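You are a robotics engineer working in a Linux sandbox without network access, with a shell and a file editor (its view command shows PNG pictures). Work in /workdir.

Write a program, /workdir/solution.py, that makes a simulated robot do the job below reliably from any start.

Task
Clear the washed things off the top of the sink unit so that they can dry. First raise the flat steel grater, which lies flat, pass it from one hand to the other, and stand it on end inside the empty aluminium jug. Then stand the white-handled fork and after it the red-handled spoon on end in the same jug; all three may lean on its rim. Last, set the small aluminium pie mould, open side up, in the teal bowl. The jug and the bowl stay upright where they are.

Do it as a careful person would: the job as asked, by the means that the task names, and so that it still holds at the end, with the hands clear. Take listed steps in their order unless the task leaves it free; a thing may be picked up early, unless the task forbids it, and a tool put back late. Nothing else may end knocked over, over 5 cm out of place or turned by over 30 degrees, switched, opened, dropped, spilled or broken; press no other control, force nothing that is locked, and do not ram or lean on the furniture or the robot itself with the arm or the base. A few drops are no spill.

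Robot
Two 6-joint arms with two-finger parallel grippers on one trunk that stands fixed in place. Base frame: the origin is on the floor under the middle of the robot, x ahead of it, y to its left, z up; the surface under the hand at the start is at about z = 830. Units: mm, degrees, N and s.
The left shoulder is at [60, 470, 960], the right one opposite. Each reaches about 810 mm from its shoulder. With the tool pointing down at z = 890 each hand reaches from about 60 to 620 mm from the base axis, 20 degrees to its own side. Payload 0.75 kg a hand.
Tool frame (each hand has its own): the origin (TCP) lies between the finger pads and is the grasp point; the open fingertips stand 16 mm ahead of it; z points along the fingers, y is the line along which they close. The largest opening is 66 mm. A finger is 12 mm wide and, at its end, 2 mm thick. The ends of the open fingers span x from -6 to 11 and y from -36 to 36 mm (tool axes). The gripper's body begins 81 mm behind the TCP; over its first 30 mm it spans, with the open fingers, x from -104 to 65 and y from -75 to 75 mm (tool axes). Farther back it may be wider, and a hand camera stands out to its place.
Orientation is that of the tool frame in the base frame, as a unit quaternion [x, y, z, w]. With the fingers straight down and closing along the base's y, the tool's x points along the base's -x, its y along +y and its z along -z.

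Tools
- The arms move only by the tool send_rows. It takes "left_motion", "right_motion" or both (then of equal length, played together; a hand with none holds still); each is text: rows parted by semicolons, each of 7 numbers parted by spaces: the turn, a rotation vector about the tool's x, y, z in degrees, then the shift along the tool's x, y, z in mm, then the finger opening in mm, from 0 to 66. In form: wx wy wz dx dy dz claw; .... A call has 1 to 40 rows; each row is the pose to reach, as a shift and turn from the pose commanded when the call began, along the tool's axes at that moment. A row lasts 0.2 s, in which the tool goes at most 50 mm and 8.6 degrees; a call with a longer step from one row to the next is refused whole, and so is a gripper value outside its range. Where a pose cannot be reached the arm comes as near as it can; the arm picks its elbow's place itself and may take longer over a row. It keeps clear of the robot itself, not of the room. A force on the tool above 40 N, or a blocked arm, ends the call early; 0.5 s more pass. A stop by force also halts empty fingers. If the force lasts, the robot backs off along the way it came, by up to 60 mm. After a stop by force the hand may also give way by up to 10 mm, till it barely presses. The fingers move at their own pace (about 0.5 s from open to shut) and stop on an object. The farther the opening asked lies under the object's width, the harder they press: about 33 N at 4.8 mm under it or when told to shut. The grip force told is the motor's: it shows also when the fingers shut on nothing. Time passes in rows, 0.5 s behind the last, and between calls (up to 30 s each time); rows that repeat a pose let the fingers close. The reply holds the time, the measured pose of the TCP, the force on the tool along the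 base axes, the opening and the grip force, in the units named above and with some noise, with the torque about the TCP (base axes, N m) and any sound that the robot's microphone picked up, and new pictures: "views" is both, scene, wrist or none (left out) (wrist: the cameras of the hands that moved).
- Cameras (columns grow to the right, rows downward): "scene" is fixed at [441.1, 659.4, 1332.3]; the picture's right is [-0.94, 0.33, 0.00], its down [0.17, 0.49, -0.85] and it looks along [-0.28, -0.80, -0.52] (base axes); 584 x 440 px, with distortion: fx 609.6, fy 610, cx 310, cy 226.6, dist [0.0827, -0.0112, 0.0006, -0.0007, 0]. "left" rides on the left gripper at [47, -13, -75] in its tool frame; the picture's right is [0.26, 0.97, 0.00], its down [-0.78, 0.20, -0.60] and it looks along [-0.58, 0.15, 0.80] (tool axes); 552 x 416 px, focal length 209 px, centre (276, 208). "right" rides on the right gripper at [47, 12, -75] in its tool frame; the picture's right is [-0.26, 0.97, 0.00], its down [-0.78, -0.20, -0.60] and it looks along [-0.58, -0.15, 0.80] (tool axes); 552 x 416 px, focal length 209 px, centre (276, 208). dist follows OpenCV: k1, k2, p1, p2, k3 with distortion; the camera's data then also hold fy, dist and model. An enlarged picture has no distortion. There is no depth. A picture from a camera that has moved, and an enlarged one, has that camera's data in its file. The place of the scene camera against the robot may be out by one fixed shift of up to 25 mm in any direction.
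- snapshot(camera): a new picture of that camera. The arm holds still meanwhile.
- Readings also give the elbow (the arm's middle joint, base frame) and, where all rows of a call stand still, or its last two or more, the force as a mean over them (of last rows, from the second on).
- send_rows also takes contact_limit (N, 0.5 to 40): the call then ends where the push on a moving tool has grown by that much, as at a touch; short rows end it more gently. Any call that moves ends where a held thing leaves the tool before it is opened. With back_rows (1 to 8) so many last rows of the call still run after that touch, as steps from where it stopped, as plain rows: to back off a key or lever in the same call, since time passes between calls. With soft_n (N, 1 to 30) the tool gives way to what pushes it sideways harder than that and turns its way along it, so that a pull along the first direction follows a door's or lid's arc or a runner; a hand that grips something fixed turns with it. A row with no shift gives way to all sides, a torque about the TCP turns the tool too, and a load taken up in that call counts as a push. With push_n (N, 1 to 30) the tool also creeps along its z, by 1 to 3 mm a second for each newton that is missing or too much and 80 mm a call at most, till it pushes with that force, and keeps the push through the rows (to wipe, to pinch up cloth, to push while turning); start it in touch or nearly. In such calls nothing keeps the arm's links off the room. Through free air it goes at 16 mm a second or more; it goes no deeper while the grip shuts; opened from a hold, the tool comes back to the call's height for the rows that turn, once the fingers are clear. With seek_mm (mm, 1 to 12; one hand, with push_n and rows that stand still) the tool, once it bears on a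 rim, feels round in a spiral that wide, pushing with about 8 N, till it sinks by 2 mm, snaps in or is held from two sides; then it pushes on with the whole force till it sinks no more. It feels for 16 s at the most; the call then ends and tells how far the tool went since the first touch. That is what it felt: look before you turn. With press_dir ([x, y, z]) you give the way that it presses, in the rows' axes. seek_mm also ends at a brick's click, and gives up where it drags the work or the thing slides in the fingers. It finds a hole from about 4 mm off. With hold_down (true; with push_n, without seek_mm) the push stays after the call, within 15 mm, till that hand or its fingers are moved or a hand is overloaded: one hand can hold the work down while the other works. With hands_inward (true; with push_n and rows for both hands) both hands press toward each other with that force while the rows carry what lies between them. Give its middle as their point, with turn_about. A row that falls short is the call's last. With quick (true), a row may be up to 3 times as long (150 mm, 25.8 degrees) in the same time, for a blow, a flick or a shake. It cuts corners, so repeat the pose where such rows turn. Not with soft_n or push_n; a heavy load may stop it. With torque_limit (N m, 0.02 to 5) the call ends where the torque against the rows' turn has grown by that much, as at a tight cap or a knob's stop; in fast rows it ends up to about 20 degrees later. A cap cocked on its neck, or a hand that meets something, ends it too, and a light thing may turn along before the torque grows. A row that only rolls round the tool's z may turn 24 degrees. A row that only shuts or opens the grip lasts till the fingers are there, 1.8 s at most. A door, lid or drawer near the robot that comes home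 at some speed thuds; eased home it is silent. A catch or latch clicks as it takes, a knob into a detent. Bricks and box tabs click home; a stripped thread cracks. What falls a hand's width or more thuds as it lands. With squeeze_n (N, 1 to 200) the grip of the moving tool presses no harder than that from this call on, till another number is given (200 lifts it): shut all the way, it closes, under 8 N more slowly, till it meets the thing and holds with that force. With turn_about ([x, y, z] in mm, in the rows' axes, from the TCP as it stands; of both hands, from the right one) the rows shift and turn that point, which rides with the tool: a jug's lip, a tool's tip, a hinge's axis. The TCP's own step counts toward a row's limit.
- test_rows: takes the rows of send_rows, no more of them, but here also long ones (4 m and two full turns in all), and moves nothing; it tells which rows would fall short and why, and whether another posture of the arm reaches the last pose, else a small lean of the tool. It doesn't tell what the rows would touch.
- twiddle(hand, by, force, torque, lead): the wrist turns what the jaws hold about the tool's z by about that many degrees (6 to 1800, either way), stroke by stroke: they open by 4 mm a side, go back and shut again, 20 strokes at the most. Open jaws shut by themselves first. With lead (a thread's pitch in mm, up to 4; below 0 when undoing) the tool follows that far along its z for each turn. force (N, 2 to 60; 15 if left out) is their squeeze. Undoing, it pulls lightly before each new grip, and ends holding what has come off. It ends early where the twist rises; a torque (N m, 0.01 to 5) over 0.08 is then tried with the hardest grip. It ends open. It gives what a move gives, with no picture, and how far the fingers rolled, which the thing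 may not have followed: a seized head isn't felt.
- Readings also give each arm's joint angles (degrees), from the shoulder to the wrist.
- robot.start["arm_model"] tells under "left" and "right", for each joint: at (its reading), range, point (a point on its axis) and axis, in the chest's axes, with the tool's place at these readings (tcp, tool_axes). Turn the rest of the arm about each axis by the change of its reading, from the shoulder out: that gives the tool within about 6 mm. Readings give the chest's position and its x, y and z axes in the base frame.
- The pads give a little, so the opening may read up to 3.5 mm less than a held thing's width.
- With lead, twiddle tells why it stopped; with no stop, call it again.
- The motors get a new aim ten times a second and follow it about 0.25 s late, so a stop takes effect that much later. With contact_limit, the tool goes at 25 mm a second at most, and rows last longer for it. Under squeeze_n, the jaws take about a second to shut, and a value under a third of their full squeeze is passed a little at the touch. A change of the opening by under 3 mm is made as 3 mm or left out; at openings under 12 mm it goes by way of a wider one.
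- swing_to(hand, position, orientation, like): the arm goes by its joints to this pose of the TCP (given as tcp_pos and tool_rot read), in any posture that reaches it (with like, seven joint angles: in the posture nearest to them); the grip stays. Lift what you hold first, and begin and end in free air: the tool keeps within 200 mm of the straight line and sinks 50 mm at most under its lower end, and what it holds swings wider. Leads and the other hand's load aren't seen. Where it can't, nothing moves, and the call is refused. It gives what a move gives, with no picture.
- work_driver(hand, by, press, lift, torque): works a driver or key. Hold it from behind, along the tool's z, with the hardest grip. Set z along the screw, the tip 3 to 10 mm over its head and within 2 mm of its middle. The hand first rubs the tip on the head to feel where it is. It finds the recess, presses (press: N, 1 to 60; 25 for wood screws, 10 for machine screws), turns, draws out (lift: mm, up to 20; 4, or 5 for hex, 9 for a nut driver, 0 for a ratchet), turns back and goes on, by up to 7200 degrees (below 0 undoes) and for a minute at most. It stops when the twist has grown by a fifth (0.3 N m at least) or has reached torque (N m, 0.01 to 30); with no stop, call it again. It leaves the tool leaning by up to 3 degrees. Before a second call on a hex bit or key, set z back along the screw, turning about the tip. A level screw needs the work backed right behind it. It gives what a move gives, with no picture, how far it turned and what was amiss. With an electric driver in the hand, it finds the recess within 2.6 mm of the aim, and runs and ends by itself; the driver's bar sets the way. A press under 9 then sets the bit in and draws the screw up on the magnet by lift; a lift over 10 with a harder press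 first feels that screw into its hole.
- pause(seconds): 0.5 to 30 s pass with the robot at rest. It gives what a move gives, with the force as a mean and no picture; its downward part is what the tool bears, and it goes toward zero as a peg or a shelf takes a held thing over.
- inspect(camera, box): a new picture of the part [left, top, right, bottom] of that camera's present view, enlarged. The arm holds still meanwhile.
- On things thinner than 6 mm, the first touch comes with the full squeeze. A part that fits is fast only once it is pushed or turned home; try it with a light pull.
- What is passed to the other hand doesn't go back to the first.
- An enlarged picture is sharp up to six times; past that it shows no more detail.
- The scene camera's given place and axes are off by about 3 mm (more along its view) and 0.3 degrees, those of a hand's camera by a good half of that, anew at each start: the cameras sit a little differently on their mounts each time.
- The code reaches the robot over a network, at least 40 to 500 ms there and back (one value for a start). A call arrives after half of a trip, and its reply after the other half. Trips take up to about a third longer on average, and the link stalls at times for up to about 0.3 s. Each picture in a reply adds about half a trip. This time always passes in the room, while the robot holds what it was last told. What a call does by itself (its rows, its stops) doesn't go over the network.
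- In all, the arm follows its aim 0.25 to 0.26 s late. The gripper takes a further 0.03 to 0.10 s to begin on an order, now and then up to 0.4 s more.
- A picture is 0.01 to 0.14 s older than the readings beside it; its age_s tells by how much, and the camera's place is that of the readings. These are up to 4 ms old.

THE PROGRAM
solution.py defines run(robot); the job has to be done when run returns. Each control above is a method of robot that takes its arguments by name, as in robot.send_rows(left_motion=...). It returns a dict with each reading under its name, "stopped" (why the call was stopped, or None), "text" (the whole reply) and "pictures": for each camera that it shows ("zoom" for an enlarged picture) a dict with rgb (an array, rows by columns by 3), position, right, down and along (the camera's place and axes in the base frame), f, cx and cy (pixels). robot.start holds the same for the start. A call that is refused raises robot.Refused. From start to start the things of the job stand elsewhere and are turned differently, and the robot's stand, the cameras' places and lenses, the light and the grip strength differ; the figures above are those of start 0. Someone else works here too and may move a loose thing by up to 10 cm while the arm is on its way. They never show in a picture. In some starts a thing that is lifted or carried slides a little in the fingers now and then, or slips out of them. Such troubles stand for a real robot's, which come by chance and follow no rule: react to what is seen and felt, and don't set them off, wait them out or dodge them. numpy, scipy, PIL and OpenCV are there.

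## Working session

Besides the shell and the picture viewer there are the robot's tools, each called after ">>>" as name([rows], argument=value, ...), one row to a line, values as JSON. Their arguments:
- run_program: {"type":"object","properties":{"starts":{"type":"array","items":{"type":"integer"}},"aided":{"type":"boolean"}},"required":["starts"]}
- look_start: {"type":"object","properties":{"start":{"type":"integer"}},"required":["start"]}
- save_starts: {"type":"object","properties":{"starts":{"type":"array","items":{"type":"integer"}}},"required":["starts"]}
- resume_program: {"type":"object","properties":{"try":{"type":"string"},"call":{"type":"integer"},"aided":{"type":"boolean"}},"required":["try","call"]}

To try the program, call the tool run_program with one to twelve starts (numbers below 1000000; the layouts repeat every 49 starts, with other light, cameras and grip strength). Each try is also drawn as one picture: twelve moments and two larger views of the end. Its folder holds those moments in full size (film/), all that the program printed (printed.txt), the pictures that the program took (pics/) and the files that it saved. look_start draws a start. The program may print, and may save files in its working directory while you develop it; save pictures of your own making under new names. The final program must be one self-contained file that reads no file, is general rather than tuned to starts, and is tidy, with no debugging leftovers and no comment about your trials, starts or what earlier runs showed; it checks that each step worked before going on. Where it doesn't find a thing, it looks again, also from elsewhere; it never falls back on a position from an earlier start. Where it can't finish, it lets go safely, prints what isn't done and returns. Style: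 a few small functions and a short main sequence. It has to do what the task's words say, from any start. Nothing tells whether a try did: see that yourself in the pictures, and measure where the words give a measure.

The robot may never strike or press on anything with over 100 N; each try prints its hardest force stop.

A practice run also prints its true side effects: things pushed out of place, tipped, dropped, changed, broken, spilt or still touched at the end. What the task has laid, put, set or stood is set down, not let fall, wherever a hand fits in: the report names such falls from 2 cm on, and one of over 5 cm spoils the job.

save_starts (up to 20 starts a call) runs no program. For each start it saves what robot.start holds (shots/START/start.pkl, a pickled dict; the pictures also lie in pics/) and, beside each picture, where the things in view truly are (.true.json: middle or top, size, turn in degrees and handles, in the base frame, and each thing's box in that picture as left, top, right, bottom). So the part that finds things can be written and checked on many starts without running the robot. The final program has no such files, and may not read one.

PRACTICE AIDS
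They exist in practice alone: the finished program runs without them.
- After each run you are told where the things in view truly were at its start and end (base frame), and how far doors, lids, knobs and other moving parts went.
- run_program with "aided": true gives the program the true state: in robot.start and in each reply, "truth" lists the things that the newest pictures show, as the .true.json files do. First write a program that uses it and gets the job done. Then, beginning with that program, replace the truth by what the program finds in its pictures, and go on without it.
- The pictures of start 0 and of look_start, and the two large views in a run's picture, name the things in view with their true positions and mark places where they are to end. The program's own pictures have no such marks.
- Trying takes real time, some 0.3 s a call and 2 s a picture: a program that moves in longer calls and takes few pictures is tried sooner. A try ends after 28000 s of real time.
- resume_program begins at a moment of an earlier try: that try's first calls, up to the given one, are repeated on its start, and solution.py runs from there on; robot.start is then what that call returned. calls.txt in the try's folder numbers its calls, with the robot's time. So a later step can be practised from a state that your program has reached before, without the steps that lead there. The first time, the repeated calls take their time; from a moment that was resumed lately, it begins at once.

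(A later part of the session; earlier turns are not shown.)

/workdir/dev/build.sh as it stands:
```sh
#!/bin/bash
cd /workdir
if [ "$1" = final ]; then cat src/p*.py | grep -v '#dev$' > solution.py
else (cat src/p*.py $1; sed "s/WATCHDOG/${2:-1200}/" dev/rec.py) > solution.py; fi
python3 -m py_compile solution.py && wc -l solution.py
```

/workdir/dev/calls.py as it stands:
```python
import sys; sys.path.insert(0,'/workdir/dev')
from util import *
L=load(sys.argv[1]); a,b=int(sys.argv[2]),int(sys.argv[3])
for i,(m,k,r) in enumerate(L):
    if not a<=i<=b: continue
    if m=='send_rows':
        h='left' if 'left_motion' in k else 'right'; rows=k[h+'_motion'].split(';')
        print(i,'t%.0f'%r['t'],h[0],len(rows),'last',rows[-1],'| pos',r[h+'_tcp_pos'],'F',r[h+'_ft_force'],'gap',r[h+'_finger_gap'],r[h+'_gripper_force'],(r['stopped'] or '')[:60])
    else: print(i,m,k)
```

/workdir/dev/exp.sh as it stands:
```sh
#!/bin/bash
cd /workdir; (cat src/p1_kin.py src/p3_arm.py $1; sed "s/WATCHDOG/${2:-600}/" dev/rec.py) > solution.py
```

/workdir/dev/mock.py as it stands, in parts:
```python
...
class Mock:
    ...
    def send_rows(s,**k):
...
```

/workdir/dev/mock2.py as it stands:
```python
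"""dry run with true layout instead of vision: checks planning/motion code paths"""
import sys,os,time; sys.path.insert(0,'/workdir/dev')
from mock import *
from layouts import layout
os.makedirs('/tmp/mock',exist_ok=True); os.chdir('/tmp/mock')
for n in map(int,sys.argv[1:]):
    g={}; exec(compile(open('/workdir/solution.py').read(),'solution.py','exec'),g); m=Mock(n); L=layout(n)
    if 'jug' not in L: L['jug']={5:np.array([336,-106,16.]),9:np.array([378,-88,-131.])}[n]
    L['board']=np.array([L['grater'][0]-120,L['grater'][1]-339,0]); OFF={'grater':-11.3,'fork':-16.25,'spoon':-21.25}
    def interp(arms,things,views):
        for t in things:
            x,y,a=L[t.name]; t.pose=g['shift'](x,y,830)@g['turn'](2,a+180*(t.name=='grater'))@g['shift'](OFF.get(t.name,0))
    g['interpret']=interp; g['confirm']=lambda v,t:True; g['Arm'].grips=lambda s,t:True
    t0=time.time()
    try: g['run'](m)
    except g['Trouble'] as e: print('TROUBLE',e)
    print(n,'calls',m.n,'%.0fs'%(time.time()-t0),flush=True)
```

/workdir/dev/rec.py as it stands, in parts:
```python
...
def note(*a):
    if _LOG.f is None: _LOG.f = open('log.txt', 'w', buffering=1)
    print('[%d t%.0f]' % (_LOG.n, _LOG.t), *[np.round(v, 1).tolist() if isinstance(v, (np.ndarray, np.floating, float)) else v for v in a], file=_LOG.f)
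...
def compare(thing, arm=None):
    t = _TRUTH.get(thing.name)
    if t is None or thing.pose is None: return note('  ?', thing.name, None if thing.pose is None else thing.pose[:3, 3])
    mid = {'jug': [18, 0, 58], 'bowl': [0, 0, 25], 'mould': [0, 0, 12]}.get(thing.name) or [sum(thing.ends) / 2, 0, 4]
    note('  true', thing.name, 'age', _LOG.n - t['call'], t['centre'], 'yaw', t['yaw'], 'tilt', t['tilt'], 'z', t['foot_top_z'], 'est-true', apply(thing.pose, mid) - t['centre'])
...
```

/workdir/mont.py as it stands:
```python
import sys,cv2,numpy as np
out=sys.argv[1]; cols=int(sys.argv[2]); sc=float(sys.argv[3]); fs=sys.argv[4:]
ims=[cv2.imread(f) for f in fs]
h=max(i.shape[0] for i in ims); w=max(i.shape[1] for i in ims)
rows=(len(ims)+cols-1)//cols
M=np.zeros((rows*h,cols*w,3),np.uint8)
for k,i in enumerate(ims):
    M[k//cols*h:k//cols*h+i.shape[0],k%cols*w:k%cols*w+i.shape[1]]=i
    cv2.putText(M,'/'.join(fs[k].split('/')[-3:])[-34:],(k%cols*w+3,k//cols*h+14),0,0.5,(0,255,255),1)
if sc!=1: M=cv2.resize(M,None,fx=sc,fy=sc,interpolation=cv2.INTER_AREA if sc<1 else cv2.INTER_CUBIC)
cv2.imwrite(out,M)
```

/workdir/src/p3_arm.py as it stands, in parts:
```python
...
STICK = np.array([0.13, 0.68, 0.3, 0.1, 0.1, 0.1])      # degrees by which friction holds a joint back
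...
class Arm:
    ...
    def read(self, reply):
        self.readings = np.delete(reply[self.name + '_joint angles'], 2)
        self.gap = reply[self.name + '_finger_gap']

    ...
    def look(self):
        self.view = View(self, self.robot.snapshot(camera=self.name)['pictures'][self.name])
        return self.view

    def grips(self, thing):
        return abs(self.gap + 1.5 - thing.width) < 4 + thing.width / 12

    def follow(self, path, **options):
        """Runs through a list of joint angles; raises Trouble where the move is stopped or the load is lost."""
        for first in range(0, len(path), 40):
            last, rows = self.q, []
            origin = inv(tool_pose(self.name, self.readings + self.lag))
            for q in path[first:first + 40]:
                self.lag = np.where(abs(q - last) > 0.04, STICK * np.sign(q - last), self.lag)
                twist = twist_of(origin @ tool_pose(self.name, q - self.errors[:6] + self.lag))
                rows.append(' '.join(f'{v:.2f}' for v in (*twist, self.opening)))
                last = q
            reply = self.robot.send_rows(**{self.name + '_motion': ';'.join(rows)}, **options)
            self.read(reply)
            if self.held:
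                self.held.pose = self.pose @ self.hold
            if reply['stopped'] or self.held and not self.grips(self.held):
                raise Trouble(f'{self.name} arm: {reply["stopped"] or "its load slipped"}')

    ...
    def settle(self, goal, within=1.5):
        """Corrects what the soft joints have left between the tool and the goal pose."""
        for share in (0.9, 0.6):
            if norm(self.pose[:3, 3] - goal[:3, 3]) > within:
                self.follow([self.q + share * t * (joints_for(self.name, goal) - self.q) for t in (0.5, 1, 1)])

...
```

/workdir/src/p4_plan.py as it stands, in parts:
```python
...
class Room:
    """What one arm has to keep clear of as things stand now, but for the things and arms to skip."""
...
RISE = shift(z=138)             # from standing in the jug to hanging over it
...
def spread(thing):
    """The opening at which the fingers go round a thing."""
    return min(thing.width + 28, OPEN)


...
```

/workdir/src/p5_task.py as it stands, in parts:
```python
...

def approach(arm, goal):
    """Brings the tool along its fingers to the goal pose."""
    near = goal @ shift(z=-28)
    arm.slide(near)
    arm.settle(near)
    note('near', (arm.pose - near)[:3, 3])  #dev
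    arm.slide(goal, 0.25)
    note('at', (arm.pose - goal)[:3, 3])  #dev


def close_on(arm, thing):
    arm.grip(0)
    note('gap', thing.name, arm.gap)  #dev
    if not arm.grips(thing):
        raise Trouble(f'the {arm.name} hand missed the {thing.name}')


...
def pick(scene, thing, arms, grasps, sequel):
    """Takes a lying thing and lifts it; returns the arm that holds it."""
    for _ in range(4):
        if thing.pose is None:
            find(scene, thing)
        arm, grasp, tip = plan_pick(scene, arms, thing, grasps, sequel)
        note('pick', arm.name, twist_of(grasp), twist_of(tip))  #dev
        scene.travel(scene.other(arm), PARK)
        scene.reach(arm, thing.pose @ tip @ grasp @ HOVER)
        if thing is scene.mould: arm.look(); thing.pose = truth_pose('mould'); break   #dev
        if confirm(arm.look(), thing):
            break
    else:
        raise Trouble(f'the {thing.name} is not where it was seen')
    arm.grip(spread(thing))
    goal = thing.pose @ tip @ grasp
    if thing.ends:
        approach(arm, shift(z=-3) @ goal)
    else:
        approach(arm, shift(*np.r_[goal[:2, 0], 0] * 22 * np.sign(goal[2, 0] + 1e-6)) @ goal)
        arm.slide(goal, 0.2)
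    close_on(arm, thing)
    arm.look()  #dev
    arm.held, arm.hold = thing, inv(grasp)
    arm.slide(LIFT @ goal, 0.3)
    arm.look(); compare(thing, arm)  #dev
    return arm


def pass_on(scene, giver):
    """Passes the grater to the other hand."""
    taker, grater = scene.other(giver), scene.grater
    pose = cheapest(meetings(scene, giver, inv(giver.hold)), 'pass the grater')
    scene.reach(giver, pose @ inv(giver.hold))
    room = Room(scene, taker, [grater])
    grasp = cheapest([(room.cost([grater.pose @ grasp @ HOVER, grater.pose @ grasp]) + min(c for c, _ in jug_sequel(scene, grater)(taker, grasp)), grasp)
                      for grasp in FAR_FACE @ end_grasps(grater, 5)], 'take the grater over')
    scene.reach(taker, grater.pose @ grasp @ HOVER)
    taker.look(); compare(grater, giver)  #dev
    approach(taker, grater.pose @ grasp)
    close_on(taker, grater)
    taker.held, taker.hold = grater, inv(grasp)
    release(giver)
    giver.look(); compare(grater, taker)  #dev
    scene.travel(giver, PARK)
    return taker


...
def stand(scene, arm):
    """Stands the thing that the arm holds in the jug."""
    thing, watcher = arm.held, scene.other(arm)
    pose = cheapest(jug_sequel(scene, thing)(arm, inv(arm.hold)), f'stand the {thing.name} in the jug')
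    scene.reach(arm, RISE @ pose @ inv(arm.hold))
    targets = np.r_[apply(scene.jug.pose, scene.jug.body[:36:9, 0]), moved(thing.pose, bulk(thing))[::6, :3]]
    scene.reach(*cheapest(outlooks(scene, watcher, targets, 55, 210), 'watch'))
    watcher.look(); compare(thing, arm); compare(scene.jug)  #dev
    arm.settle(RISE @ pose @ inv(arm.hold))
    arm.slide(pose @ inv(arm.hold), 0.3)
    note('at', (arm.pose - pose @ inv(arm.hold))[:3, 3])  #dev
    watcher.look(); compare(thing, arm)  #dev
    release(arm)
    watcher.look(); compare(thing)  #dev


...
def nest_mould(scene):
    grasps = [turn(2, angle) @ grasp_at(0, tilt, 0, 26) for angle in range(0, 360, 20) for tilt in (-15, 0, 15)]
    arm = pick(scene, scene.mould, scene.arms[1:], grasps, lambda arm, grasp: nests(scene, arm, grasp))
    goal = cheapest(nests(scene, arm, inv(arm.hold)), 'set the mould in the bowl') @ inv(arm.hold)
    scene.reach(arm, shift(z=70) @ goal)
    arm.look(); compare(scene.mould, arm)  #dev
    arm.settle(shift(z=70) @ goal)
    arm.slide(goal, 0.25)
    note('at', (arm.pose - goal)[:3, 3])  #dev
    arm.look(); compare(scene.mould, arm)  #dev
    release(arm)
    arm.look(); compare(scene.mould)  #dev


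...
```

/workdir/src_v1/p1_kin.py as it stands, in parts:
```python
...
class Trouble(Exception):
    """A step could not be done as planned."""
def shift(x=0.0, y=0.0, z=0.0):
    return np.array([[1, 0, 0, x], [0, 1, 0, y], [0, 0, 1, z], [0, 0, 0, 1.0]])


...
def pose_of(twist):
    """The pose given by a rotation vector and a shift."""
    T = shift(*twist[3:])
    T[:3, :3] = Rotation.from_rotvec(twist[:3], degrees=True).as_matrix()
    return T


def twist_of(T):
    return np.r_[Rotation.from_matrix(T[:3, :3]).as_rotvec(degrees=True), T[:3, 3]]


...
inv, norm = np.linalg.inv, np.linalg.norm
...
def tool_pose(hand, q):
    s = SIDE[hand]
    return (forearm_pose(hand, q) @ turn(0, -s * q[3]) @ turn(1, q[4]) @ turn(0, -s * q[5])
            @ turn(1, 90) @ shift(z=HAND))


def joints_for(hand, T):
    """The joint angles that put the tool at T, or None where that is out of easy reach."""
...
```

View /workdir/v/m.png

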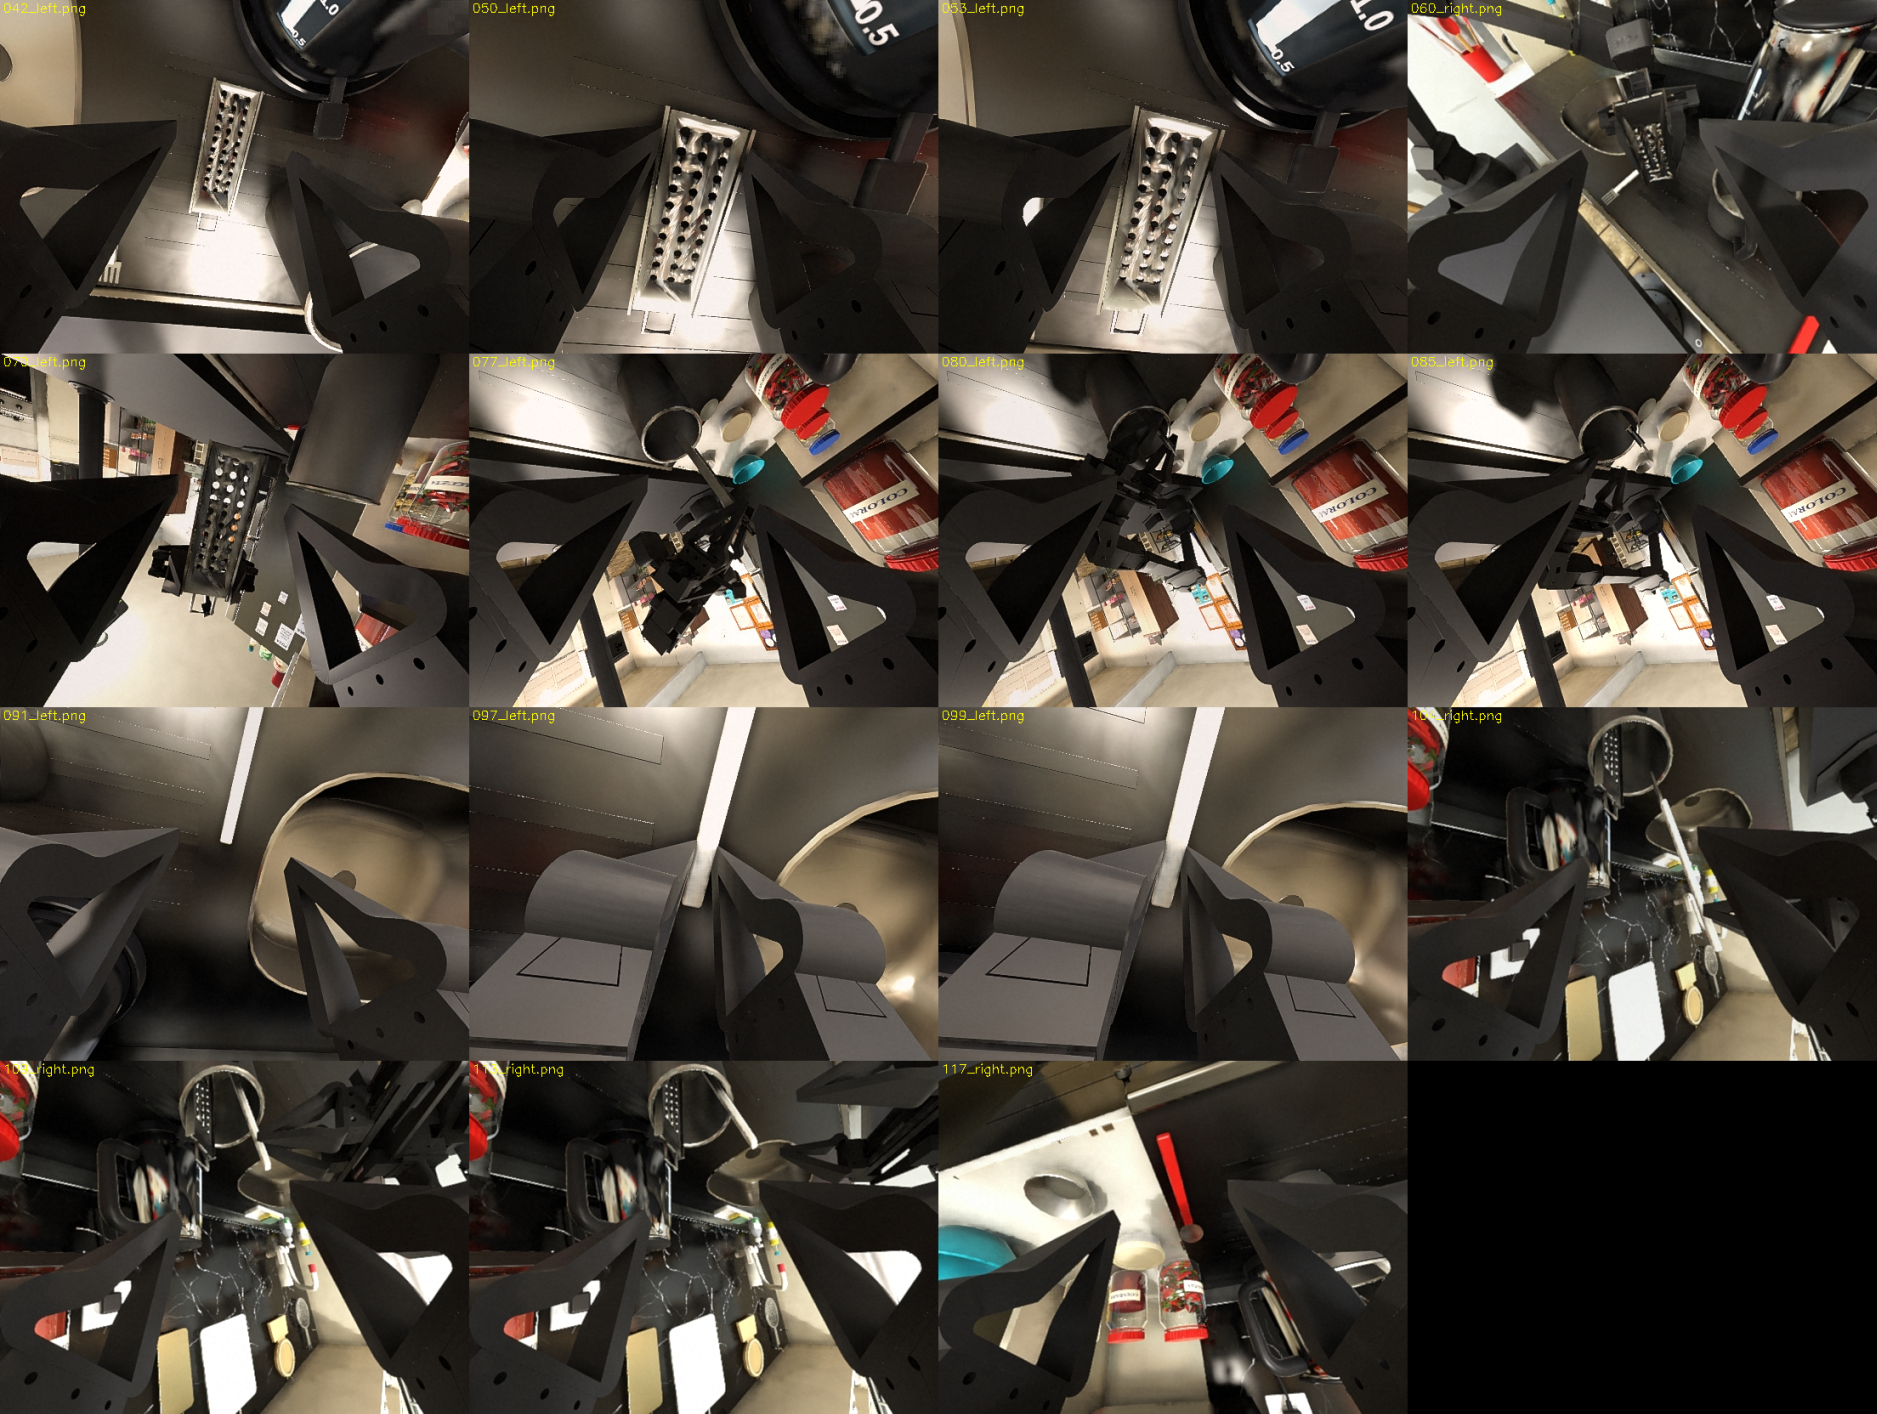

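```bash
cd /workdir; python3 - <<'E'
p='src/p3_arm.py'; s=open(p).read()
i=s.index("    def follow(")
s=s[:i]+'''    def follow(self, path, opening=None):
        """Runs through a list of joint angles; raises Trouble where the move is stopped or the load is lost."""
        openings = np.linspace(self.opening, self.opening if opening is None else opening, len(path) + 1)[1:]
        for first in range(0, len(path), 40):
            last, rows = self.q, []
            origin = inv(tool_pose(self.name, self.readings + self.lag))
            for q, self.opening in zip(path[first:first + 40], openings[first:]):
                self.lag = np.where(abs(q - last) > 0.04, STICK * np.sign(q - last), self.lag)
                twist = twist_of(origin @ tool_pose(self.name, q - self.errors[:6] + self.lag))
                rows.append(' '.join(f'{v:.2f}' for v in (*twist, self.opening)))
                last = q
            reply = self.robot.send_rows(**{self.name + '_motion': ';'.join(rows)})
            self.read(reply)
            if self.held:
                self.held.pose = self.pose @ self.hold
            if reply['stopped'] or self.held and not self.grips(self.held):
                raise Trouble(f'{self.name} arm: {reply["stopped"] or "its load slipped"}')

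    def sweep(self, joints_at, pace, opening=None):
        """Eases along the way joints_at(0 to 1); pace 1 is the fastest."""
        poses = [tool_pose(self.name, joints_at(t)) for t in np.linspace(0, 1, 25)]
        steps = np.array([twist_of(inv(a) @ b) for a, b in zip(poses, poses[1:])])
        rows = 24 * max(norm(steps[:, :3], axis=1).max() / 5.6, norm(steps[:, 3:], axis=1).max() / 30)
        t = np.linspace(0, 1, int(1.25 * rows / pace) + 5)
        way = np.cumsum(np.minimum(1, 5 * np.minimum(t, 1 - t)))[1:]
        self.follow([joints_at(t) for t in way / way[-1]], opening)

    def swing(self, goal):
        """Turns all joints evenly to the goal angles."""
        start = self.q
        self.sweep(lambda t: start + t * (goal - start), 0.8 if self.held else 1)

    def slide(self, goal, pace=0.3, opening=None):
        """Moves the tool in a straight line to the goal pose, and the fingers evenly to the opening."""
        start = self.pose
        twist = twist_of(inv(start) @ goal)
        way = [joints_for(self.name, start @ pose_of(t * twist)) for t in np.linspace(0, 1, 21)]
        if min(map(joint_margin, way)) < -8 or abs(np.diff(way, axis=0)).max() > 12:
            raise Trouble(f'the {self.name} arm cannot move straight there')
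        self.sweep(lambda t: joints_for(self.name, start @ pose_of(t * twist)), pace, opening)

    def creep(self, goal, via, opening=None):
        """Slides to the goal pose by way of one near it; the last short step makes up for the soft joints."""
        self.slide(via, 0.4, opening)
        note('via', (self.pose - via)[:3, 3])  #dev
        self.slide(goal, 0.2)
        note('at', (self.pose - goal)[:3, 3])  #dev

    def grip(self, opening):
        """Sets the fingers and waits till they have got there."""
        self.opening = opening
        self.follow([self.q] * 5)
'''
open(p,'w').write(s)
p='src/p5_task.py'; s=open(p).read()
i=s.index("def approach("); j=s.index("def close_on(")
s=s[:i]+s[j:]
i=s.index("    arm.grip(spread(thing))"); j=s.index("    close_on(arm, thing)\n    arm.look()")
s=s[:i]+'''    goal = thing.pose @ tip @ grasp
    if thing.ends:
        sink = (spread(thing) - thing.width) / 2 * abs(tip[2, 1])       # as leaning fingers close
        touch = shift(z=sink - 2.5) @ goal
        arm.creep(touch, touch @ shift(z=-28), spread(thing))
        arm.slide(shift(z=max((arm.pose - touch)[2, 3], 0) - sink) @ arm.pose, opening=thing.width + 3)
        note('closing', (arm.pose - goal)[:3, 3])  #dev
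    else:
        beside = shift(*np.r_[goal[:2, 0], 0] * 22 * np.sign(goal[2, 0] + 1e-6)) @ goal
        arm.creep(beside, beside @ shift(z=-28))
        arm.look()  #dev
        arm.slide(goal, 0.2)
        arm.look(); compare(thing)  #dev
'''+s[j:]
s=s.replace("    approach(taker, grater.pose @ grasp)\n","    taker.creep(grater.pose @ grasp, grater.pose @ grasp @ shift(z=-28))\n")
s=s.replace("    room = Room(scene, taker, [grater])\n","    giver.look(); compare(grater, giver)  #dev\n    room = Room(scene, taker, [grater])\n")
s=s.replace("    giver.look(); compare(grater, taker)  #dev\n","    taker.look(); compare(grater, taker)  #dev\n")
s=s.replace("""    arm.settle(RISE @ pose @ inv(arm.hold))
    arm.slide(pose @ inv(arm.hold), 0.3)
    note('at', (arm.pose - pose @ inv(arm.hold))[:3, 3])  #dev
""","""    arm.look()  #dev
    goal = pose @ inv(arm.hold)
    arm.creep(shift(z=-1.5) @ goal, shift(z=20) @ goal)
""")
s=s.replace("""    arm.settle(shift(z=70) @ goal)
    arm.slide(goal, 0.25)
    note('at', (arm.pose - goal)[:3, 3])  #dev
""","""    arm.creep(goal, shift(z=20) @ goal)
""")
s=s.replace("    watcher.look(); compare(thing)  #dev\n","    watcher.look(); arm.look(); compare(thing)  #dev\n")
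open(p,'w').write(s)
E
dev/build.sh; export OMP_NUM_THREADS=1; timeout 300 python3 dev/mock2.py 1 2
```

```text
885 solution.py
1 calls 93 17s
2 calls 94 17s
```

>>> run_program(starts=[0,1,2,3], aided=true)

```text
start 0: the program ran to its end; ended at 398 s after 136 calls; force stops 0; side effects: none; picture: runs/011_start0/film.png
truly, at the start (base frame, mm): flat grater middle [418.0, 80.0, 835.0], turned -90.0 degrees; fork middle [331.0, 183.0, 833.0], turned 177.0 degrees; spoon middle [336.0, -170.0, 834.0], turned 0.0 degrees; pie mould middle [272.0, -284.0, 842.0], turned 31.0 degrees; bowl middle [313.0, -468.0, 855.0], turned 165.0 degrees; aluminium jug middle [365.0, -39.0, 888.0], turned -151.0 degrees; pepper jar middle [530.0, -280.0, 1155.0], turned -100.0 degrees; palm jar middle [530.0, -350.0, 1150.0], turned -40.0 degrees; paprika jar middle [530.0, -180.0, 1175.0], turned -160.0 degrees; lid middle [530.0, -220.0, 965.0], turned -160.0 degrees; lid middle [410.0, -260.0, 856.0], turned -90.0 degrees; lid middle [530.0, -335.0, 955.0], turned -100.0 degrees; cumin jar middle [530.0, -430.0, 1145.0], turned 20.0 degrees; kettle switch middle [486.0, -2.0, 868.0], turned to 0.0 degrees (shut 0.0, open 14.0); food tub middle [410.0, -260.0, 844.0], turned -90.0 degrees; lid middle [530.0, -445.0, 975.0], turned -40.0 degrees
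truly, at the end (base frame, mm): flat grater middle [406.0, -28.0, 916.0], turned -89.0 degrees; caneco top [381.0, -30.0, 834.0], turned -151.0 degrees; fork middle [353.0, -12.0, 924.0], turned -35.0 degrees; spoon middle [367.0, -62.0, 919.0], turned 77.0 degrees; pie mould middle [318.0, -463.0, 846.0], turned -109.0 degrees; bowl middle [313.0, -468.0, 855.0], turned 165.0 degrees; cumin jar middle [530.0, -430.0, 1145.0], turned 20.0 degrees; palm jar middle [530.0, -350.0, 1150.0], turned -40.0 degrees; pepper jar middle [530.0, -280.0, 1155.0], turned -100.0 degrees; lid middle [530.0, -445.0, 975.0], turned -40.0 degrees; lid middle [530.0, -335.0, 955.0], turned -100.0 degrees; lid middle [410.0, -260.0, 856.0], turned -90.0 degrees; food tub middle [410.0, -260.0, 844.0], turned -90.0 degrees; paprika jar middle [530.0, -180.0, 1175.0], turned -160.0 degrees; lid middle [530.0, -220.0, 965.0], turned -160.0 degrees; guava jar middle [530.0, -335.0, 894.0], turned -100.0 degrees
truly, parts that move: kettle switch turns from 0 (shut) to 14 (open) degrees: 0 at the start, 0 to 0 on the way, 0 at the end; kettle lid turns from 0 (shut) to 82 (open) degrees: -0 at the start, -0 to -0 on the way, -0 at the end; kitchen tap lever turns from 0 (shut) to 90 (open) degrees: 0 at the start, 0 to 0 on the way, 0 at the end; top black drawer slides from 0 (shut) to 336 (open) mm: 0 at the start, 0 to 0 on the way, 0 at the end

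start 1: the program ran to its end; ended at 386 s after 138 calls; force stops 0; side effects: none; picture: runs/011_start1/film.png
truly, at the start (base frame, mm): flat grater middle [468.0, 80.0, 835.0], turned -90.0 degrees; caneco top [352.0, -38.0, 834.0], turned -171.0 degrees; fork middle [430.0, 182.0, 833.0], turned 149.0 degrees; spoon middle [380.0, -169.0, 834.0], turned 176.0 degrees; pie mould middle [308.0, -237.0, 842.0], turned -178.0 degrees; bowl middle [399.0, -441.0, 855.0], turned -91.0 degrees; aluminium jug middle [334.0, -41.0, 888.0], turned -171.0 degrees; pepper jar middle [580.0, -280.0, 1155.0], turned -100.0 degrees; palm jar middle [580.0, -350.0, 1150.0], turned -40.0 degrees; paprika jar middle [580.0, -180.0, 1175.0], turned -160.0 degrees; cumin jar middle [580.0, -430.0, 1145.0], turned 20.0 degrees; lid middle [460.0, -260.0, 856.0], turned -90.0 degrees; lid middle [580.0, -335.0, 955.0], turned -100.0 degrees; lid middle [580.0, -220.0, 965.0], turned -160.0 degrees; food tub middle [460.0, -260.0, 844.0], turned -90.0 degrees; lid middle [580.0, -445.0, 975.0], turned -40.0 degrees
truly, at the end (base frame, mm): flat grater middle [377.0, -37.0, 916.0], turned -88.0 degrees; caneco top [352.0, -38.0, 834.0], turned -171.0 degrees; fork middle [320.0, -23.0, 925.0], turned -30.0 degrees; spoon middle [344.0, -70.0, 919.0], turned 79.0 degrees; pie mould middle [398.0, -442.0, 846.0], turned -178.0 degrees; bowl middle [397.0, -440.0, 855.0], turned -91.0 degrees; cumin jar middle [580.0, -430.0, 1145.0], turned 20.0 degrees; palm jar middle [580.0, -350.0, 1150.0], turned -40.0 degrees; pepper jar middle [580.0, -280.0, 1155.0], turned -100.0 degrees; lid middle [580.0, -445.0, 975.0], turned -40.0 degrees; lid middle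 [460.0, -260.0, 856.0], turned -90.0 degrees; lid middle [580.0, -335.0, 955.0], turned -100.0 degrees; food tub middle [460.0, -260.0, 844.0], turned -90.0 degrees; lid middle [580.0, -220.0, 965.0], turned -160.0 degrees; paprika jar middle [580.0, -180.0, 1175.0], turned -160.0 degrees; pasta jar middle [580.0, -445.0, 904.0], turned -40.0 degrees
truly, parts that move: kettle switch turns from 0 (shut) to 14 (open) degrees: 0 at the start, 0 to 0 on the way, 0 at the end; kettle lid turns from 0 (shut) to 82 (open) degrees: -0 at the start, -0 to -0 on the way, -0 at the end; top black drawer slides from 0 (shut) to 336 (open) mm: 0 at the start, 0 to 0 on the way, 0 at the end

start 2: the program ran to its end; ended at 391 s after 141 calls; force stops 0; side effects: none; picture: runs/011_start2/film.png
truly, at the start (base frame, mm): flat grater middle [418.0, 80.0, 835.0], turned -90.0 degrees; caneco top [319.0, -43.0, 834.0], turned 160.0 degrees; fork middle [340.0, 170.0, 833.0], turned 0.0 degrees; spoon middle [336.0, -170.0, 834.0], turned 0.0 degrees; pie mould middle [296.0, -278.0, 842.0], turned 24.0 degrees; bowl middle [346.0, -475.0, 855.0], turned 120.0 degrees; aluminium jug middle [302.0, -37.0, 888.0], turned 160.0 degrees; palm jar middle [530.0, -350.0, 1150.0], turned -40.0 degrees; pepper jar middle [530.0, -280.0, 1155.0], turned -100.0 degrees; cumin jar middle [530.0, -430.0, 1145.0], turned 20.0 degrees; lid middle [530.0, -335.0, 955.0], turned -100.0 degrees; lid middle [530.0, -445.0, 975.0], turned -40.0 degrees; lid middle [410.0, -260.0, 856.0], turned -90.0 degrees; lid middle [530.0, -220.0, 965.0], turned -160.0 degrees; food tub middle [410.0, -260.0, 844.0], turned -90.0 degrees; kettle switch middle [486.0, -2.0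, 868.0], turned to 0.0 degrees (shut 0.0, open 14.0)
truly, at the end (base frame, mm): flat grater middle [334.0, -43.0, 916.0], turned -91.0 degrees; caneco top [319.0, -43.0, 834.0], turned 160.0 degrees; fork middle [288.0, -24.0, 926.0], turned -46.0 degrees; spoon middle [288.0, -59.0, 919.0], turned 26.0 degrees; pie mould middle [344.0, -474.0, 846.0], turned -15.0 degrees; bowl middle [345.0, -474.0, 855.0], turned 120.0 degrees; cumin jar middle [530.0, -430.0, 1145.0], turned 20.0 degrees; palm jar middle [530.0, -350.0, 1150.0], turned -40.0 degrees; pepper jar middle [530.0, -280.0, 1155.0], turned -100.0 degrees; lid middle [530.0, -445.0, 975.0], turned -40.0 degrees; lid middle [530.0, -335.0, 955.0], turned -100.0 degrees; lid middle [410.0, -260.0, 856.0], turned -90.0 degrees; food tub middle [410.0, -260.0, 844.0], turned -90.0 degrees; lid middle [530.0, -220.0, 965.0], turned -160.0 degrees; paprika jar middle [530.0, -180.0, 1175.0], turned -160.0 degrees; pasta jar middle [530.0, -445.0, 904.0], turned -40.0 degrees
truly, parts that move: kettle switch turns from 0 (shut) to 14 (open) degrees: 0 at the start, 0 to 0 on the way, 0 at the end; kettle lid turns from 0 (shut) to 82 (open) degrees: -0 at the start, -0 to -0 on the way, -0 at the end; top black drawer slides from 0 (shut) to 336 (open) mm: 0 at the start, 0 to 0 on the way, 0 at the end

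start 3: the program crashed; ended at 245 s after 73 calls; force stops 0; side effects: none; picture: runs/011_start3/film.png
truly, at the start (base frame, mm): flat grater middle [468.0, 80.0, 835.0], turned -90.0 degrees; caneco top [373.0, -44.0, 834.0], turned 18.0 degrees; fork middle [420.0, 182.0, 833.0], turned -176.0 degrees; spoon middle [386.0, -170.0, 834.0], turned 0.0 degrees; pie mould middle [342.0, -249.0, 842.0], turned -143.0 degrees; bowl middle [396.0, -421.0, 855.0], turned -21.0 degrees; aluminium jug middle [390.0, -39.0, 888.0], turned 18.0 degrees; lid middle [460.0, -260.0, 856.0], turned -90.0 degrees; pepper jar middle [580.0, -280.0, 1155.0], turned -100.0 degrees; lid middle [580.0, -220.0, 965.0], turned -160.0 degrees; food tub middle [460.0, -260.0, 844.0], turned -90.0 degrees; paprika jar middle [580.0, -180.0, 1175.0], turned -160.0 degrees; palm jar middle [580.0, -350.0, 1150.0], turned -40.0 degrees; lid middle [580.0, -335.0, 955.0], turned -100.0 degrees; chillies jar middle [580.0, -220.0, 899.0], turned -160.0 degrees; cumin jar middle [580.0, -430.0, 1145.0], turned 20.0 degrees
truly, at the end (base frame, mm): flat grater middle [395.0, -42.0, 916.0], turned -91.0 degrees; caneco top [373.0, -44.0, 834.0], turned 18.0 degrees; fork middle [392.0, 104.0, 833.0], turned -179.0 degrees; spoon middle [386.0, -170.0, 834.0], turned 0.0 degrees; pie mould middle [342.0, -249.0, 842.0], turned -143.0 degrees; bowl middle [396.0, -421.0, 855.0], turned -21.0 degrees; kettle switch middle [536.0, -2.0, 868.0], turned to 0.0 degrees (shut 0.0, open 14.0); kettle base middle [646.0, 17.0, 841.0], turned -110.0 degrees; aluminium jug middle [390.0, -39.0, 888.0], turned 18.0 degrees; kettle middle [635.0, -13.0, 944.0], turned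 -110.0 degrees; kettle lid middle [645.0, 13.0, 1045.0], turned to -0.0 degrees (shut 0.0, open 82.0); cumin jar middle [580.0, -430.0, 1145.0], turned 20.0 degrees; palm jar middle [580.0, -350.0, 1150.0], turned -40.0 degrees; pepper jar middle [580.0, -280.0, 1155.0], turned -100.0 degrees; lid middle [580.0, -445.0, 975.0], turned -40.0 degrees; lid middle [460.0, -260.0, 856.0], turned -90.0 degrees
truly, parts that move: kettle switch turns from 0 (shut) to 14 (open) degrees: 0 at the start, 0 to 0 on the way, 0 at the end; kettle lid turns from 0 (shut) to 82 (open) degrees: -0 at the start, -0 to -0 on the way, -0 at the end
Traceback (most recent call last):
  File "solution.py", line 885, in run
    return _run(_Rec(robot))
  File "solution.py", line 833, in run
    stand(scene, pick(scene, thing, scene.arms, end_grasps(thing), jug_sequel(scene, thing)))
                 ~~~~^^^^^^^^^^^^^^^^^^^^^^^^^^^^^^^^^^^^^^^^^^^^^^^^^^^^^^^^^^^^^^^^^^^^^^^
  File "solution.py", line 758, in pick
    close_on(arm, thing)
    ~~~~~~~~^^^^^^^^^^^^
  File "solution.py", line 720, in close_on
    raise Trouble(f'the {arm.name} hand missed the {thing.name}')
<run_path>.Trouble: the left hand missed the fork
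```

```bash
cd /workdir
cp -r src src_v2; cat runs/011_start1/log.txt; tail -22 runs/011_start3/log.txt
```

```text
[27 t88] errors [-0.2, -0.6, 0.8, 1.0, -1.5, 1.7, -0.1, 0.1, 0.1, 0.3, 0.4, -1.4] [-2.0, -0.6, 0.3, 4.6, 0.6, 2.5, 0.1, -0.1, -0.0, 0.1, 0.7, 2.1]
[27 t88]   ? board [348.8, -259.1, 830.0]
[27 t88]   true jug age 1 [334.0, -41.0, 888.0] yaw -171.0 tilt 0 z [830.0, 945.0] est-true [2.1, 0.7, 0.0]
[27 t88]   true bowl age 0 [399.0, -441.0, 855.0] yaw -91.0 tilt 0 z [830.0, 881.0] est-true [-1.1, -0.9, 0.0]
[27 t88]   true grater age 0 [468.0, 80.0, 835.0] yaw -90.0 tilt 90 z [830.0, 840.0] est-true [4.4, 1.3, -1.0]
[27 t88]   true fork age 0 [430.0, 182.0, 833.0] yaw 149.0 tilt 0 z [830.0, 837.0] est-true [4.1, 1.4, 1.0]
[27 t88]   true spoon age 0 [380.0, -169.0, 834.0] yaw 176.0 tilt 0 z [830.0, 837.0] est-true [-1.9, 0.0, 0.0]
[27 t88]   ? mould None
[27 t88] cheapest take the grater 0.1
[27 t88] pick left [-173.9, -0.0, 46.6, 5.0, 0.0, 18.4] [0.0, 0.0, 0.0, 0.0, 0.0, 0.0]
[30 t119] confirm grater 8.8 9.0 [-2.0, -0.8, 1.8]
[30 t119]   true grater age 0 [468.0, 80.0, 835.0] yaw -90.0 tilt 90 z [830.0, 840.0] est-true [2.3, 0.6, -1.0]
[31 t122] via [-1.2, -0.2, -1.2]
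[32 t124] at [-1.0, -1.3, 4.3]
[33 t125] closing [1.0, -1.3, 2.0]
[34 t127] gap grater 47.0
[37 t130]   true grater age 0 [465.0, 83.0, 871.0] yaw -90.0 tilt 89 z [865.0, 877.0] est-true [3.7, 1.1, 1.1]
[37 t130] cheapest pass the grater 0.0
[40 t139]   true grater age 0 [370.0, 74.0, 1011.0] yaw -20.0 tilt 0 z [929.0, 1093.0] est-true [1.7, 0.7, -0.6]
[40 t139] cheapest take the grater over 20.7
[42 t147]   true grater age 0 [368.0, 74.0, 1012.0] yaw -20.0 tilt 0 z [930.0, 1094.0] est-true [3.7, 0.7, -1.6]
[43 t150] via [1.7, -1.4, 0.3]
[44 t152] at [0.8, 1.2, -1.7]
[45 t154] gap grater 45.5
[49 t161]   true grater age 0 [369.0, 75.0, 1013.0] yaw -20.0 tilt 0 z [931.0, 1095.0] est-true [2.7, -0.3, -2.6]
[50 t167] cheapest stand the grater in the jug 18.4
[53 t188] cheapest watch 1.9
[55 t194]   true grater age 0 [371.0, -38.0, 1062.0] yaw -90.0 tilt 6 z [980.0, 1145.0] est-true [2.9, 0.6, -3.2]
[55 t194]   true jug age 0 [334.0, -41.0, 888.0] yaw -171.0 tilt 0 z [830.0, 945.0] est-true [2.1, 0.7, 0.0]
[57 t198] via [0.4, 0.0, 1.7]
[58 t200] at [-0.3, 1.3, -1.5]
[59 t200]   true grater age 0 [371.0, -37.0, 917.0] yaw -90.0 tilt 6 z [834.0, 999.0] est-true [3.5, 0.7, -3.9]
[64 t206]   true grater age 0 [377.0, -37.0, 916.0] yaw -89.0 tilt 11 z [834.0, 997.0] est-true [-2.5, 0.7, -2.9]
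[64 t206] cheapest take the fork 0.9
[64 t206] pick left [-179.3, -0.0, 15.7, -52.0, 0.0, 16.7] [0.0, 0.0, 0.0, 0.0, 0.0, 0.0]
[68 t222] confirm fork 10.0 6.1 [-3.2, -0.6, 0.4]
[68 t222]   true fork age 0 [430.0, 182.0, 833.0] yaw 149.0 tilt 0 z [830.0, 837.0] est-true [0.9, 0.9, 1.0]
[69 t225] via [2.2, 1.8, -0.6]
[70 t227] at [0.3, 1.7, 4.6]
[71 t229] closing [-0.4, -0.5, 2.2]
[72 t231] gap fork 11.0
[75 t233]   true fork age 0 [428.0, 183.0, 874.0] yaw 149.0 tilt 1 z [868.0, 880.0] est-true [1.1, 1.8, 2.2]
[75 t233] cheapest stand the fork in the jug 0.8
[78 t247] cheapest watch 1.7
[80 t252]   true fork age 0 [326.0, -25.0, 1069.0] yaw -37.0 tilt 96 z [977.0, 1162.0] est-true [2.1, 2.8, 0.2]
[80 t252]   true jug age 0 [334.0, -41.0, 888.0] yaw -171.0 tilt 0 z [830.0, 945.0] est-true [2.1, 0.7, 0.0]
[82 t256] via [1.7, -1.1, -1.3]
[83 t258] at [0.3, 0.2, 1.1]
[84 t258]   true fork age 0 [326.0, -25.0, 926.0] yaw -37.0 tilt 96 z [834.0, 1019.0] est-true [2.6, 2.2, -0.4]
[89 t265]   true fork age 0 [320.0, -23.0, 925.0] yaw -30.0 tilt 102 z [833.0, 1016.0] est-true [8.6, 0.2, 0.6]
[89 t265] cheapest take the spoon 4.2
[89 t265] pick right [0.0, 175.0, 0.0, -28.0, 0.0, 15.9] [8.0, 0.0, 0.0, 0.0, 0.0, 0.8]
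[93 t286] confirm spoon 9.8 10.0 [-4.3, -0.8, -2.8]
[93 t286]   true spoon age 0 [380.0, -169.0, 834.0] yaw 176.0 tilt 0 z [830.0, 837.0] est-true [-6.2, -0.6, 0.0]
[94 t289] via [0.3, -1.1, -4.4]
[95 t291] at [1.2, 1.2, 6.4]
[96 t293] closing [1.0, -0.3, 6.1]
[97 t295] gap spoon 11.0
[100 t297]   true spoon age 0 [377.0, -170.0, 875.0] yaw 175.0 tilt 8 z [866.0, 883.0] est-true [-5.0, 1.1, 5.2]
[100 t297] cheapest stand the spoon in the jug 2.5
[104 t322] cheapest watch 1.4
[106 t327]   true spoon age 0 [345.0, -62.0, 1067.0] yaw 75.0 tilt 96 z [981.0, 1153.0] est-true [-0.4, -4.7, -8.7]
[106 t327]   true jug age 0 [334.0, -41.0, 888.0] yaw -171.0 tilt 0 z [830.0, 945.0] est-true [2.1, 0.7, 0.0]
[108 t330] via [-2.0, 2.9, 0.7]
[109 t333] at [1.4, 0.1, 0.5]
[110 t333]   true spoon age 0 [346.0, -61.0, 930.0] yaw 75.0 tilt 96 z [844.0, 1016.0] est-true [-0.6, -3.8, -7.5]
[115 t339]   true spoon age 0 [344.0, -70.0, 919.0] yaw 79.0 tilt 101 z [833.0, 1005.0] est-true [1.4, 5.2, 3.5]
[115 t339] cheapest take the mould 0.0
[115 t339] pick right [0.0, 165.0, 0.0, 0.0, 0.0, 26.0] [0.0, 0.0, 0.0, 0.0, 0.0, 0.0]
[119 t356] via [0.8, 1.1, 1.5]
[120 t358] at [-0.3, -0.3, 0.4]
[123 t361]   true mould age 0 [308.0, -237.0, 842.0] yaw -178.0 tilt 0 z [830.0, 853.0] est-true [0.0, 0.0, 0.0]
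[124 t363] gap mould 50.5
[127 t366]   true mould age 0 [306.0, -238.0, 893.0] yaw -178.0 tilt 0 z [881.0, 905.0] est-true [1.0, 0.8, -0.7]
[127 t366] cheapest set the mould in the bowl 0.0
[130 t372]   true mould age 0 [399.0, -441.0, 916.0] yaw -178.0 tilt 1 z [904.0, 929.0] est-true [-1.1, 1.2, 1.3]
[131 t374] via [0.2, -0.2, 0.5]
[132 t376] at [1.1, 0.9, 0.3]
[133 t376]   true mould age 0 [400.0, -442.0, 848.0] yaw -178.0 tilt 1 z [836.0, 860.0] est-true [-1.0, 0.9, 0.3]
[137 t383]   true mould age 0 [398.0, -442.0, 846.0] yaw -178.0 tilt 0 z [834.0, 857.0] est-true [1.0, 0.9, 2.3]
[40 t144] cheapest take the grater over 17.9
[42 t152]   true grater age 0 [371.0, 73.0, 1016.0] yaw -21.0 tilt 0 z [934.0, 1099.0] est-true [3.6, 5.1, 3.7]
[43 t155] via [0.7, -0.8, -0.2]
[44 t157] at [0.2, 0.6, 0.9]
[45 t159] gap grater 44.8
[49 t166]   true grater age 0 [371.0, 74.0, 1016.0] yaw -21.0 tilt 0 z [934.0, 1098.0] est-true [3.6, 4.1, 3.7]
[51 t176] cheapest stand the grater in the jug 17.9
[54 t197] cheapest watch 1.9
[56 t202]   true grater age 0 [392.0, -41.0, 1054.0] yaw -91.0 tilt 1 z [971.0, 1136.0] est-true [2.5, 1.5, 4.0]
[56 t202]   true jug age 0 [390.0, -39.0, 888.0] yaw 18.0 tilt 0 z [830.0, 945.0] est-true [2.0, 3.4, 0.0]
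[58 t207] via [0.1, 1.6, 2.7]
[59 t209] at [0.8, 0.6, 6.5]
[60 t209]   true grater age 0 [394.0, -43.0, 916.0] yaw -91.0 tilt 0 z [834.0, 998.0] est-true [3.2, 2.4, 5.0]
[65 t216]   true grater age 0 [395.0, -42.0, 916.0] yaw -91.0 tilt 0 z [834.0, 998.0] est-true [2.2, 1.4, 5.0]
[65 t216] cheapest take the fork 0.8
[65 t216] pick left [0.0, 175.0, 0.0, -52.0, 0.0, 15.9] [0.0, 0.0, 0.0, 0.0, 0.0, 0.0]
[69 t236] confirm fork 7.7 10.0 [-2.3, -0.6, 0.7]
[69 t236]   true fork age 0 [420.0, 182.0, 833.0] yaw -176.0 tilt 0 z [830.0, 837.0] est-true [-2.0, 4.6, 1.0]
[70 t239] via [-1.3, 0.5, -2.2]
[71 t242] at [2.3, -1.9, 5.2]
[72 t243] closing [1.8, -3.7, 3.6]
[73 t245] gap fork 0.0
```

View /workdir/runs/011_start1/film.png

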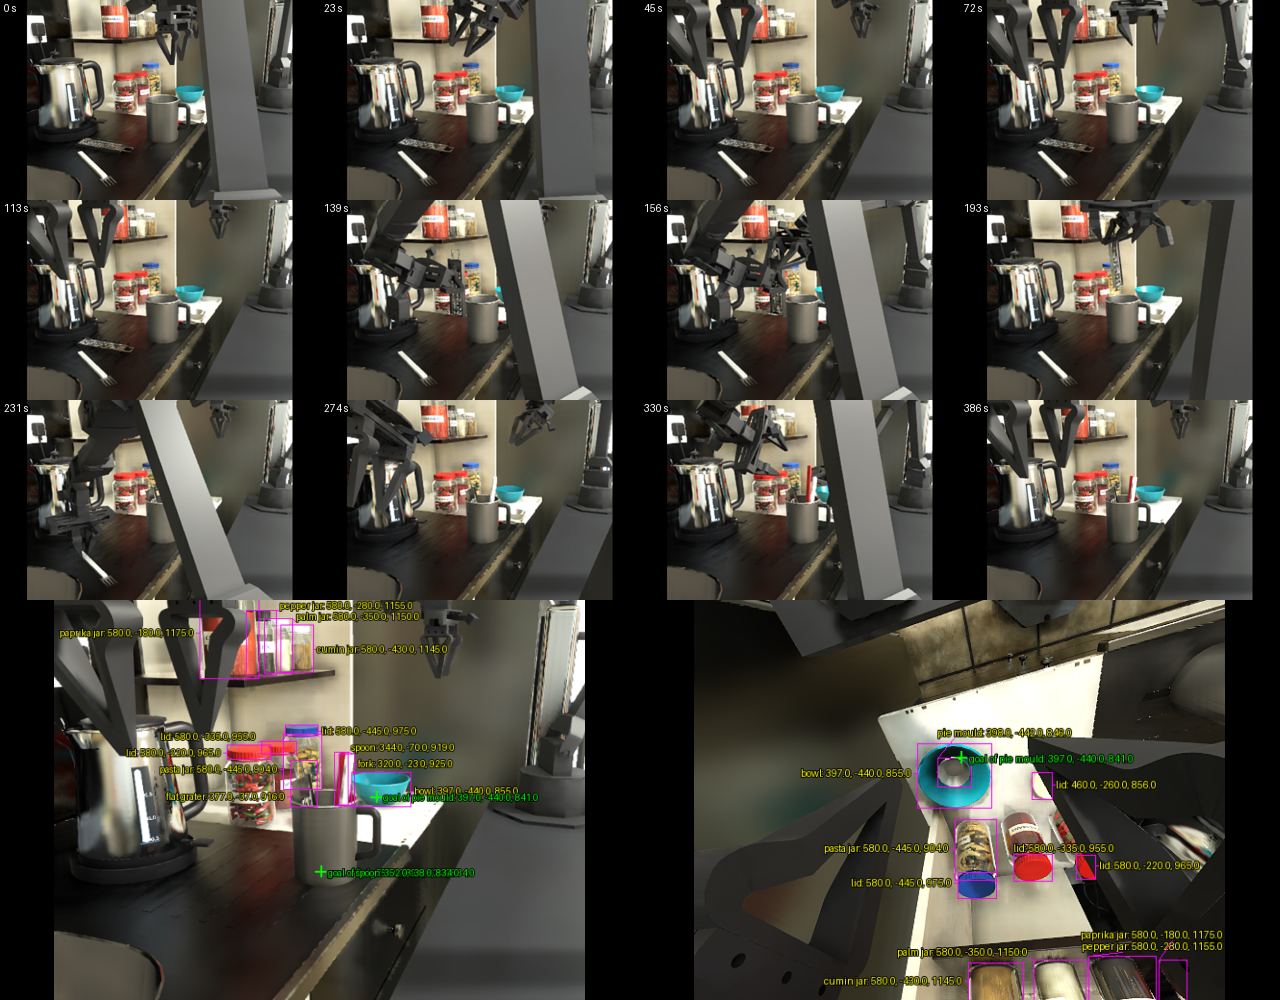

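```bash
cd /workdir/runs/011_start1/pics; ls *.png | tail -n +14 | tr '\n' ' '; python3 /workdir/mont.py /workdir/v/m.png 6 0.6 $(ls *.png | tail -n +14)
```

```text
042_left.png 048_left.png 051_left.png 055_left.png 058_right.png 066_right.png 075_left.png 076_right.png 079_left.png 084_left.png 085_right.png 090_left.png 096_left.png 098_left.png 104_right.png 105_left.png 109_right.png 113_right.png 114_left.png 119_right.png 125_right.png 127_right.png 134_left.png 135_right.png 139_left.png 143_left.png 144_right.png 148_right.png 151_right.png 153_right.png 155_right.png 157_right.png 161_right.png 164_right.png 168_right.png 
```

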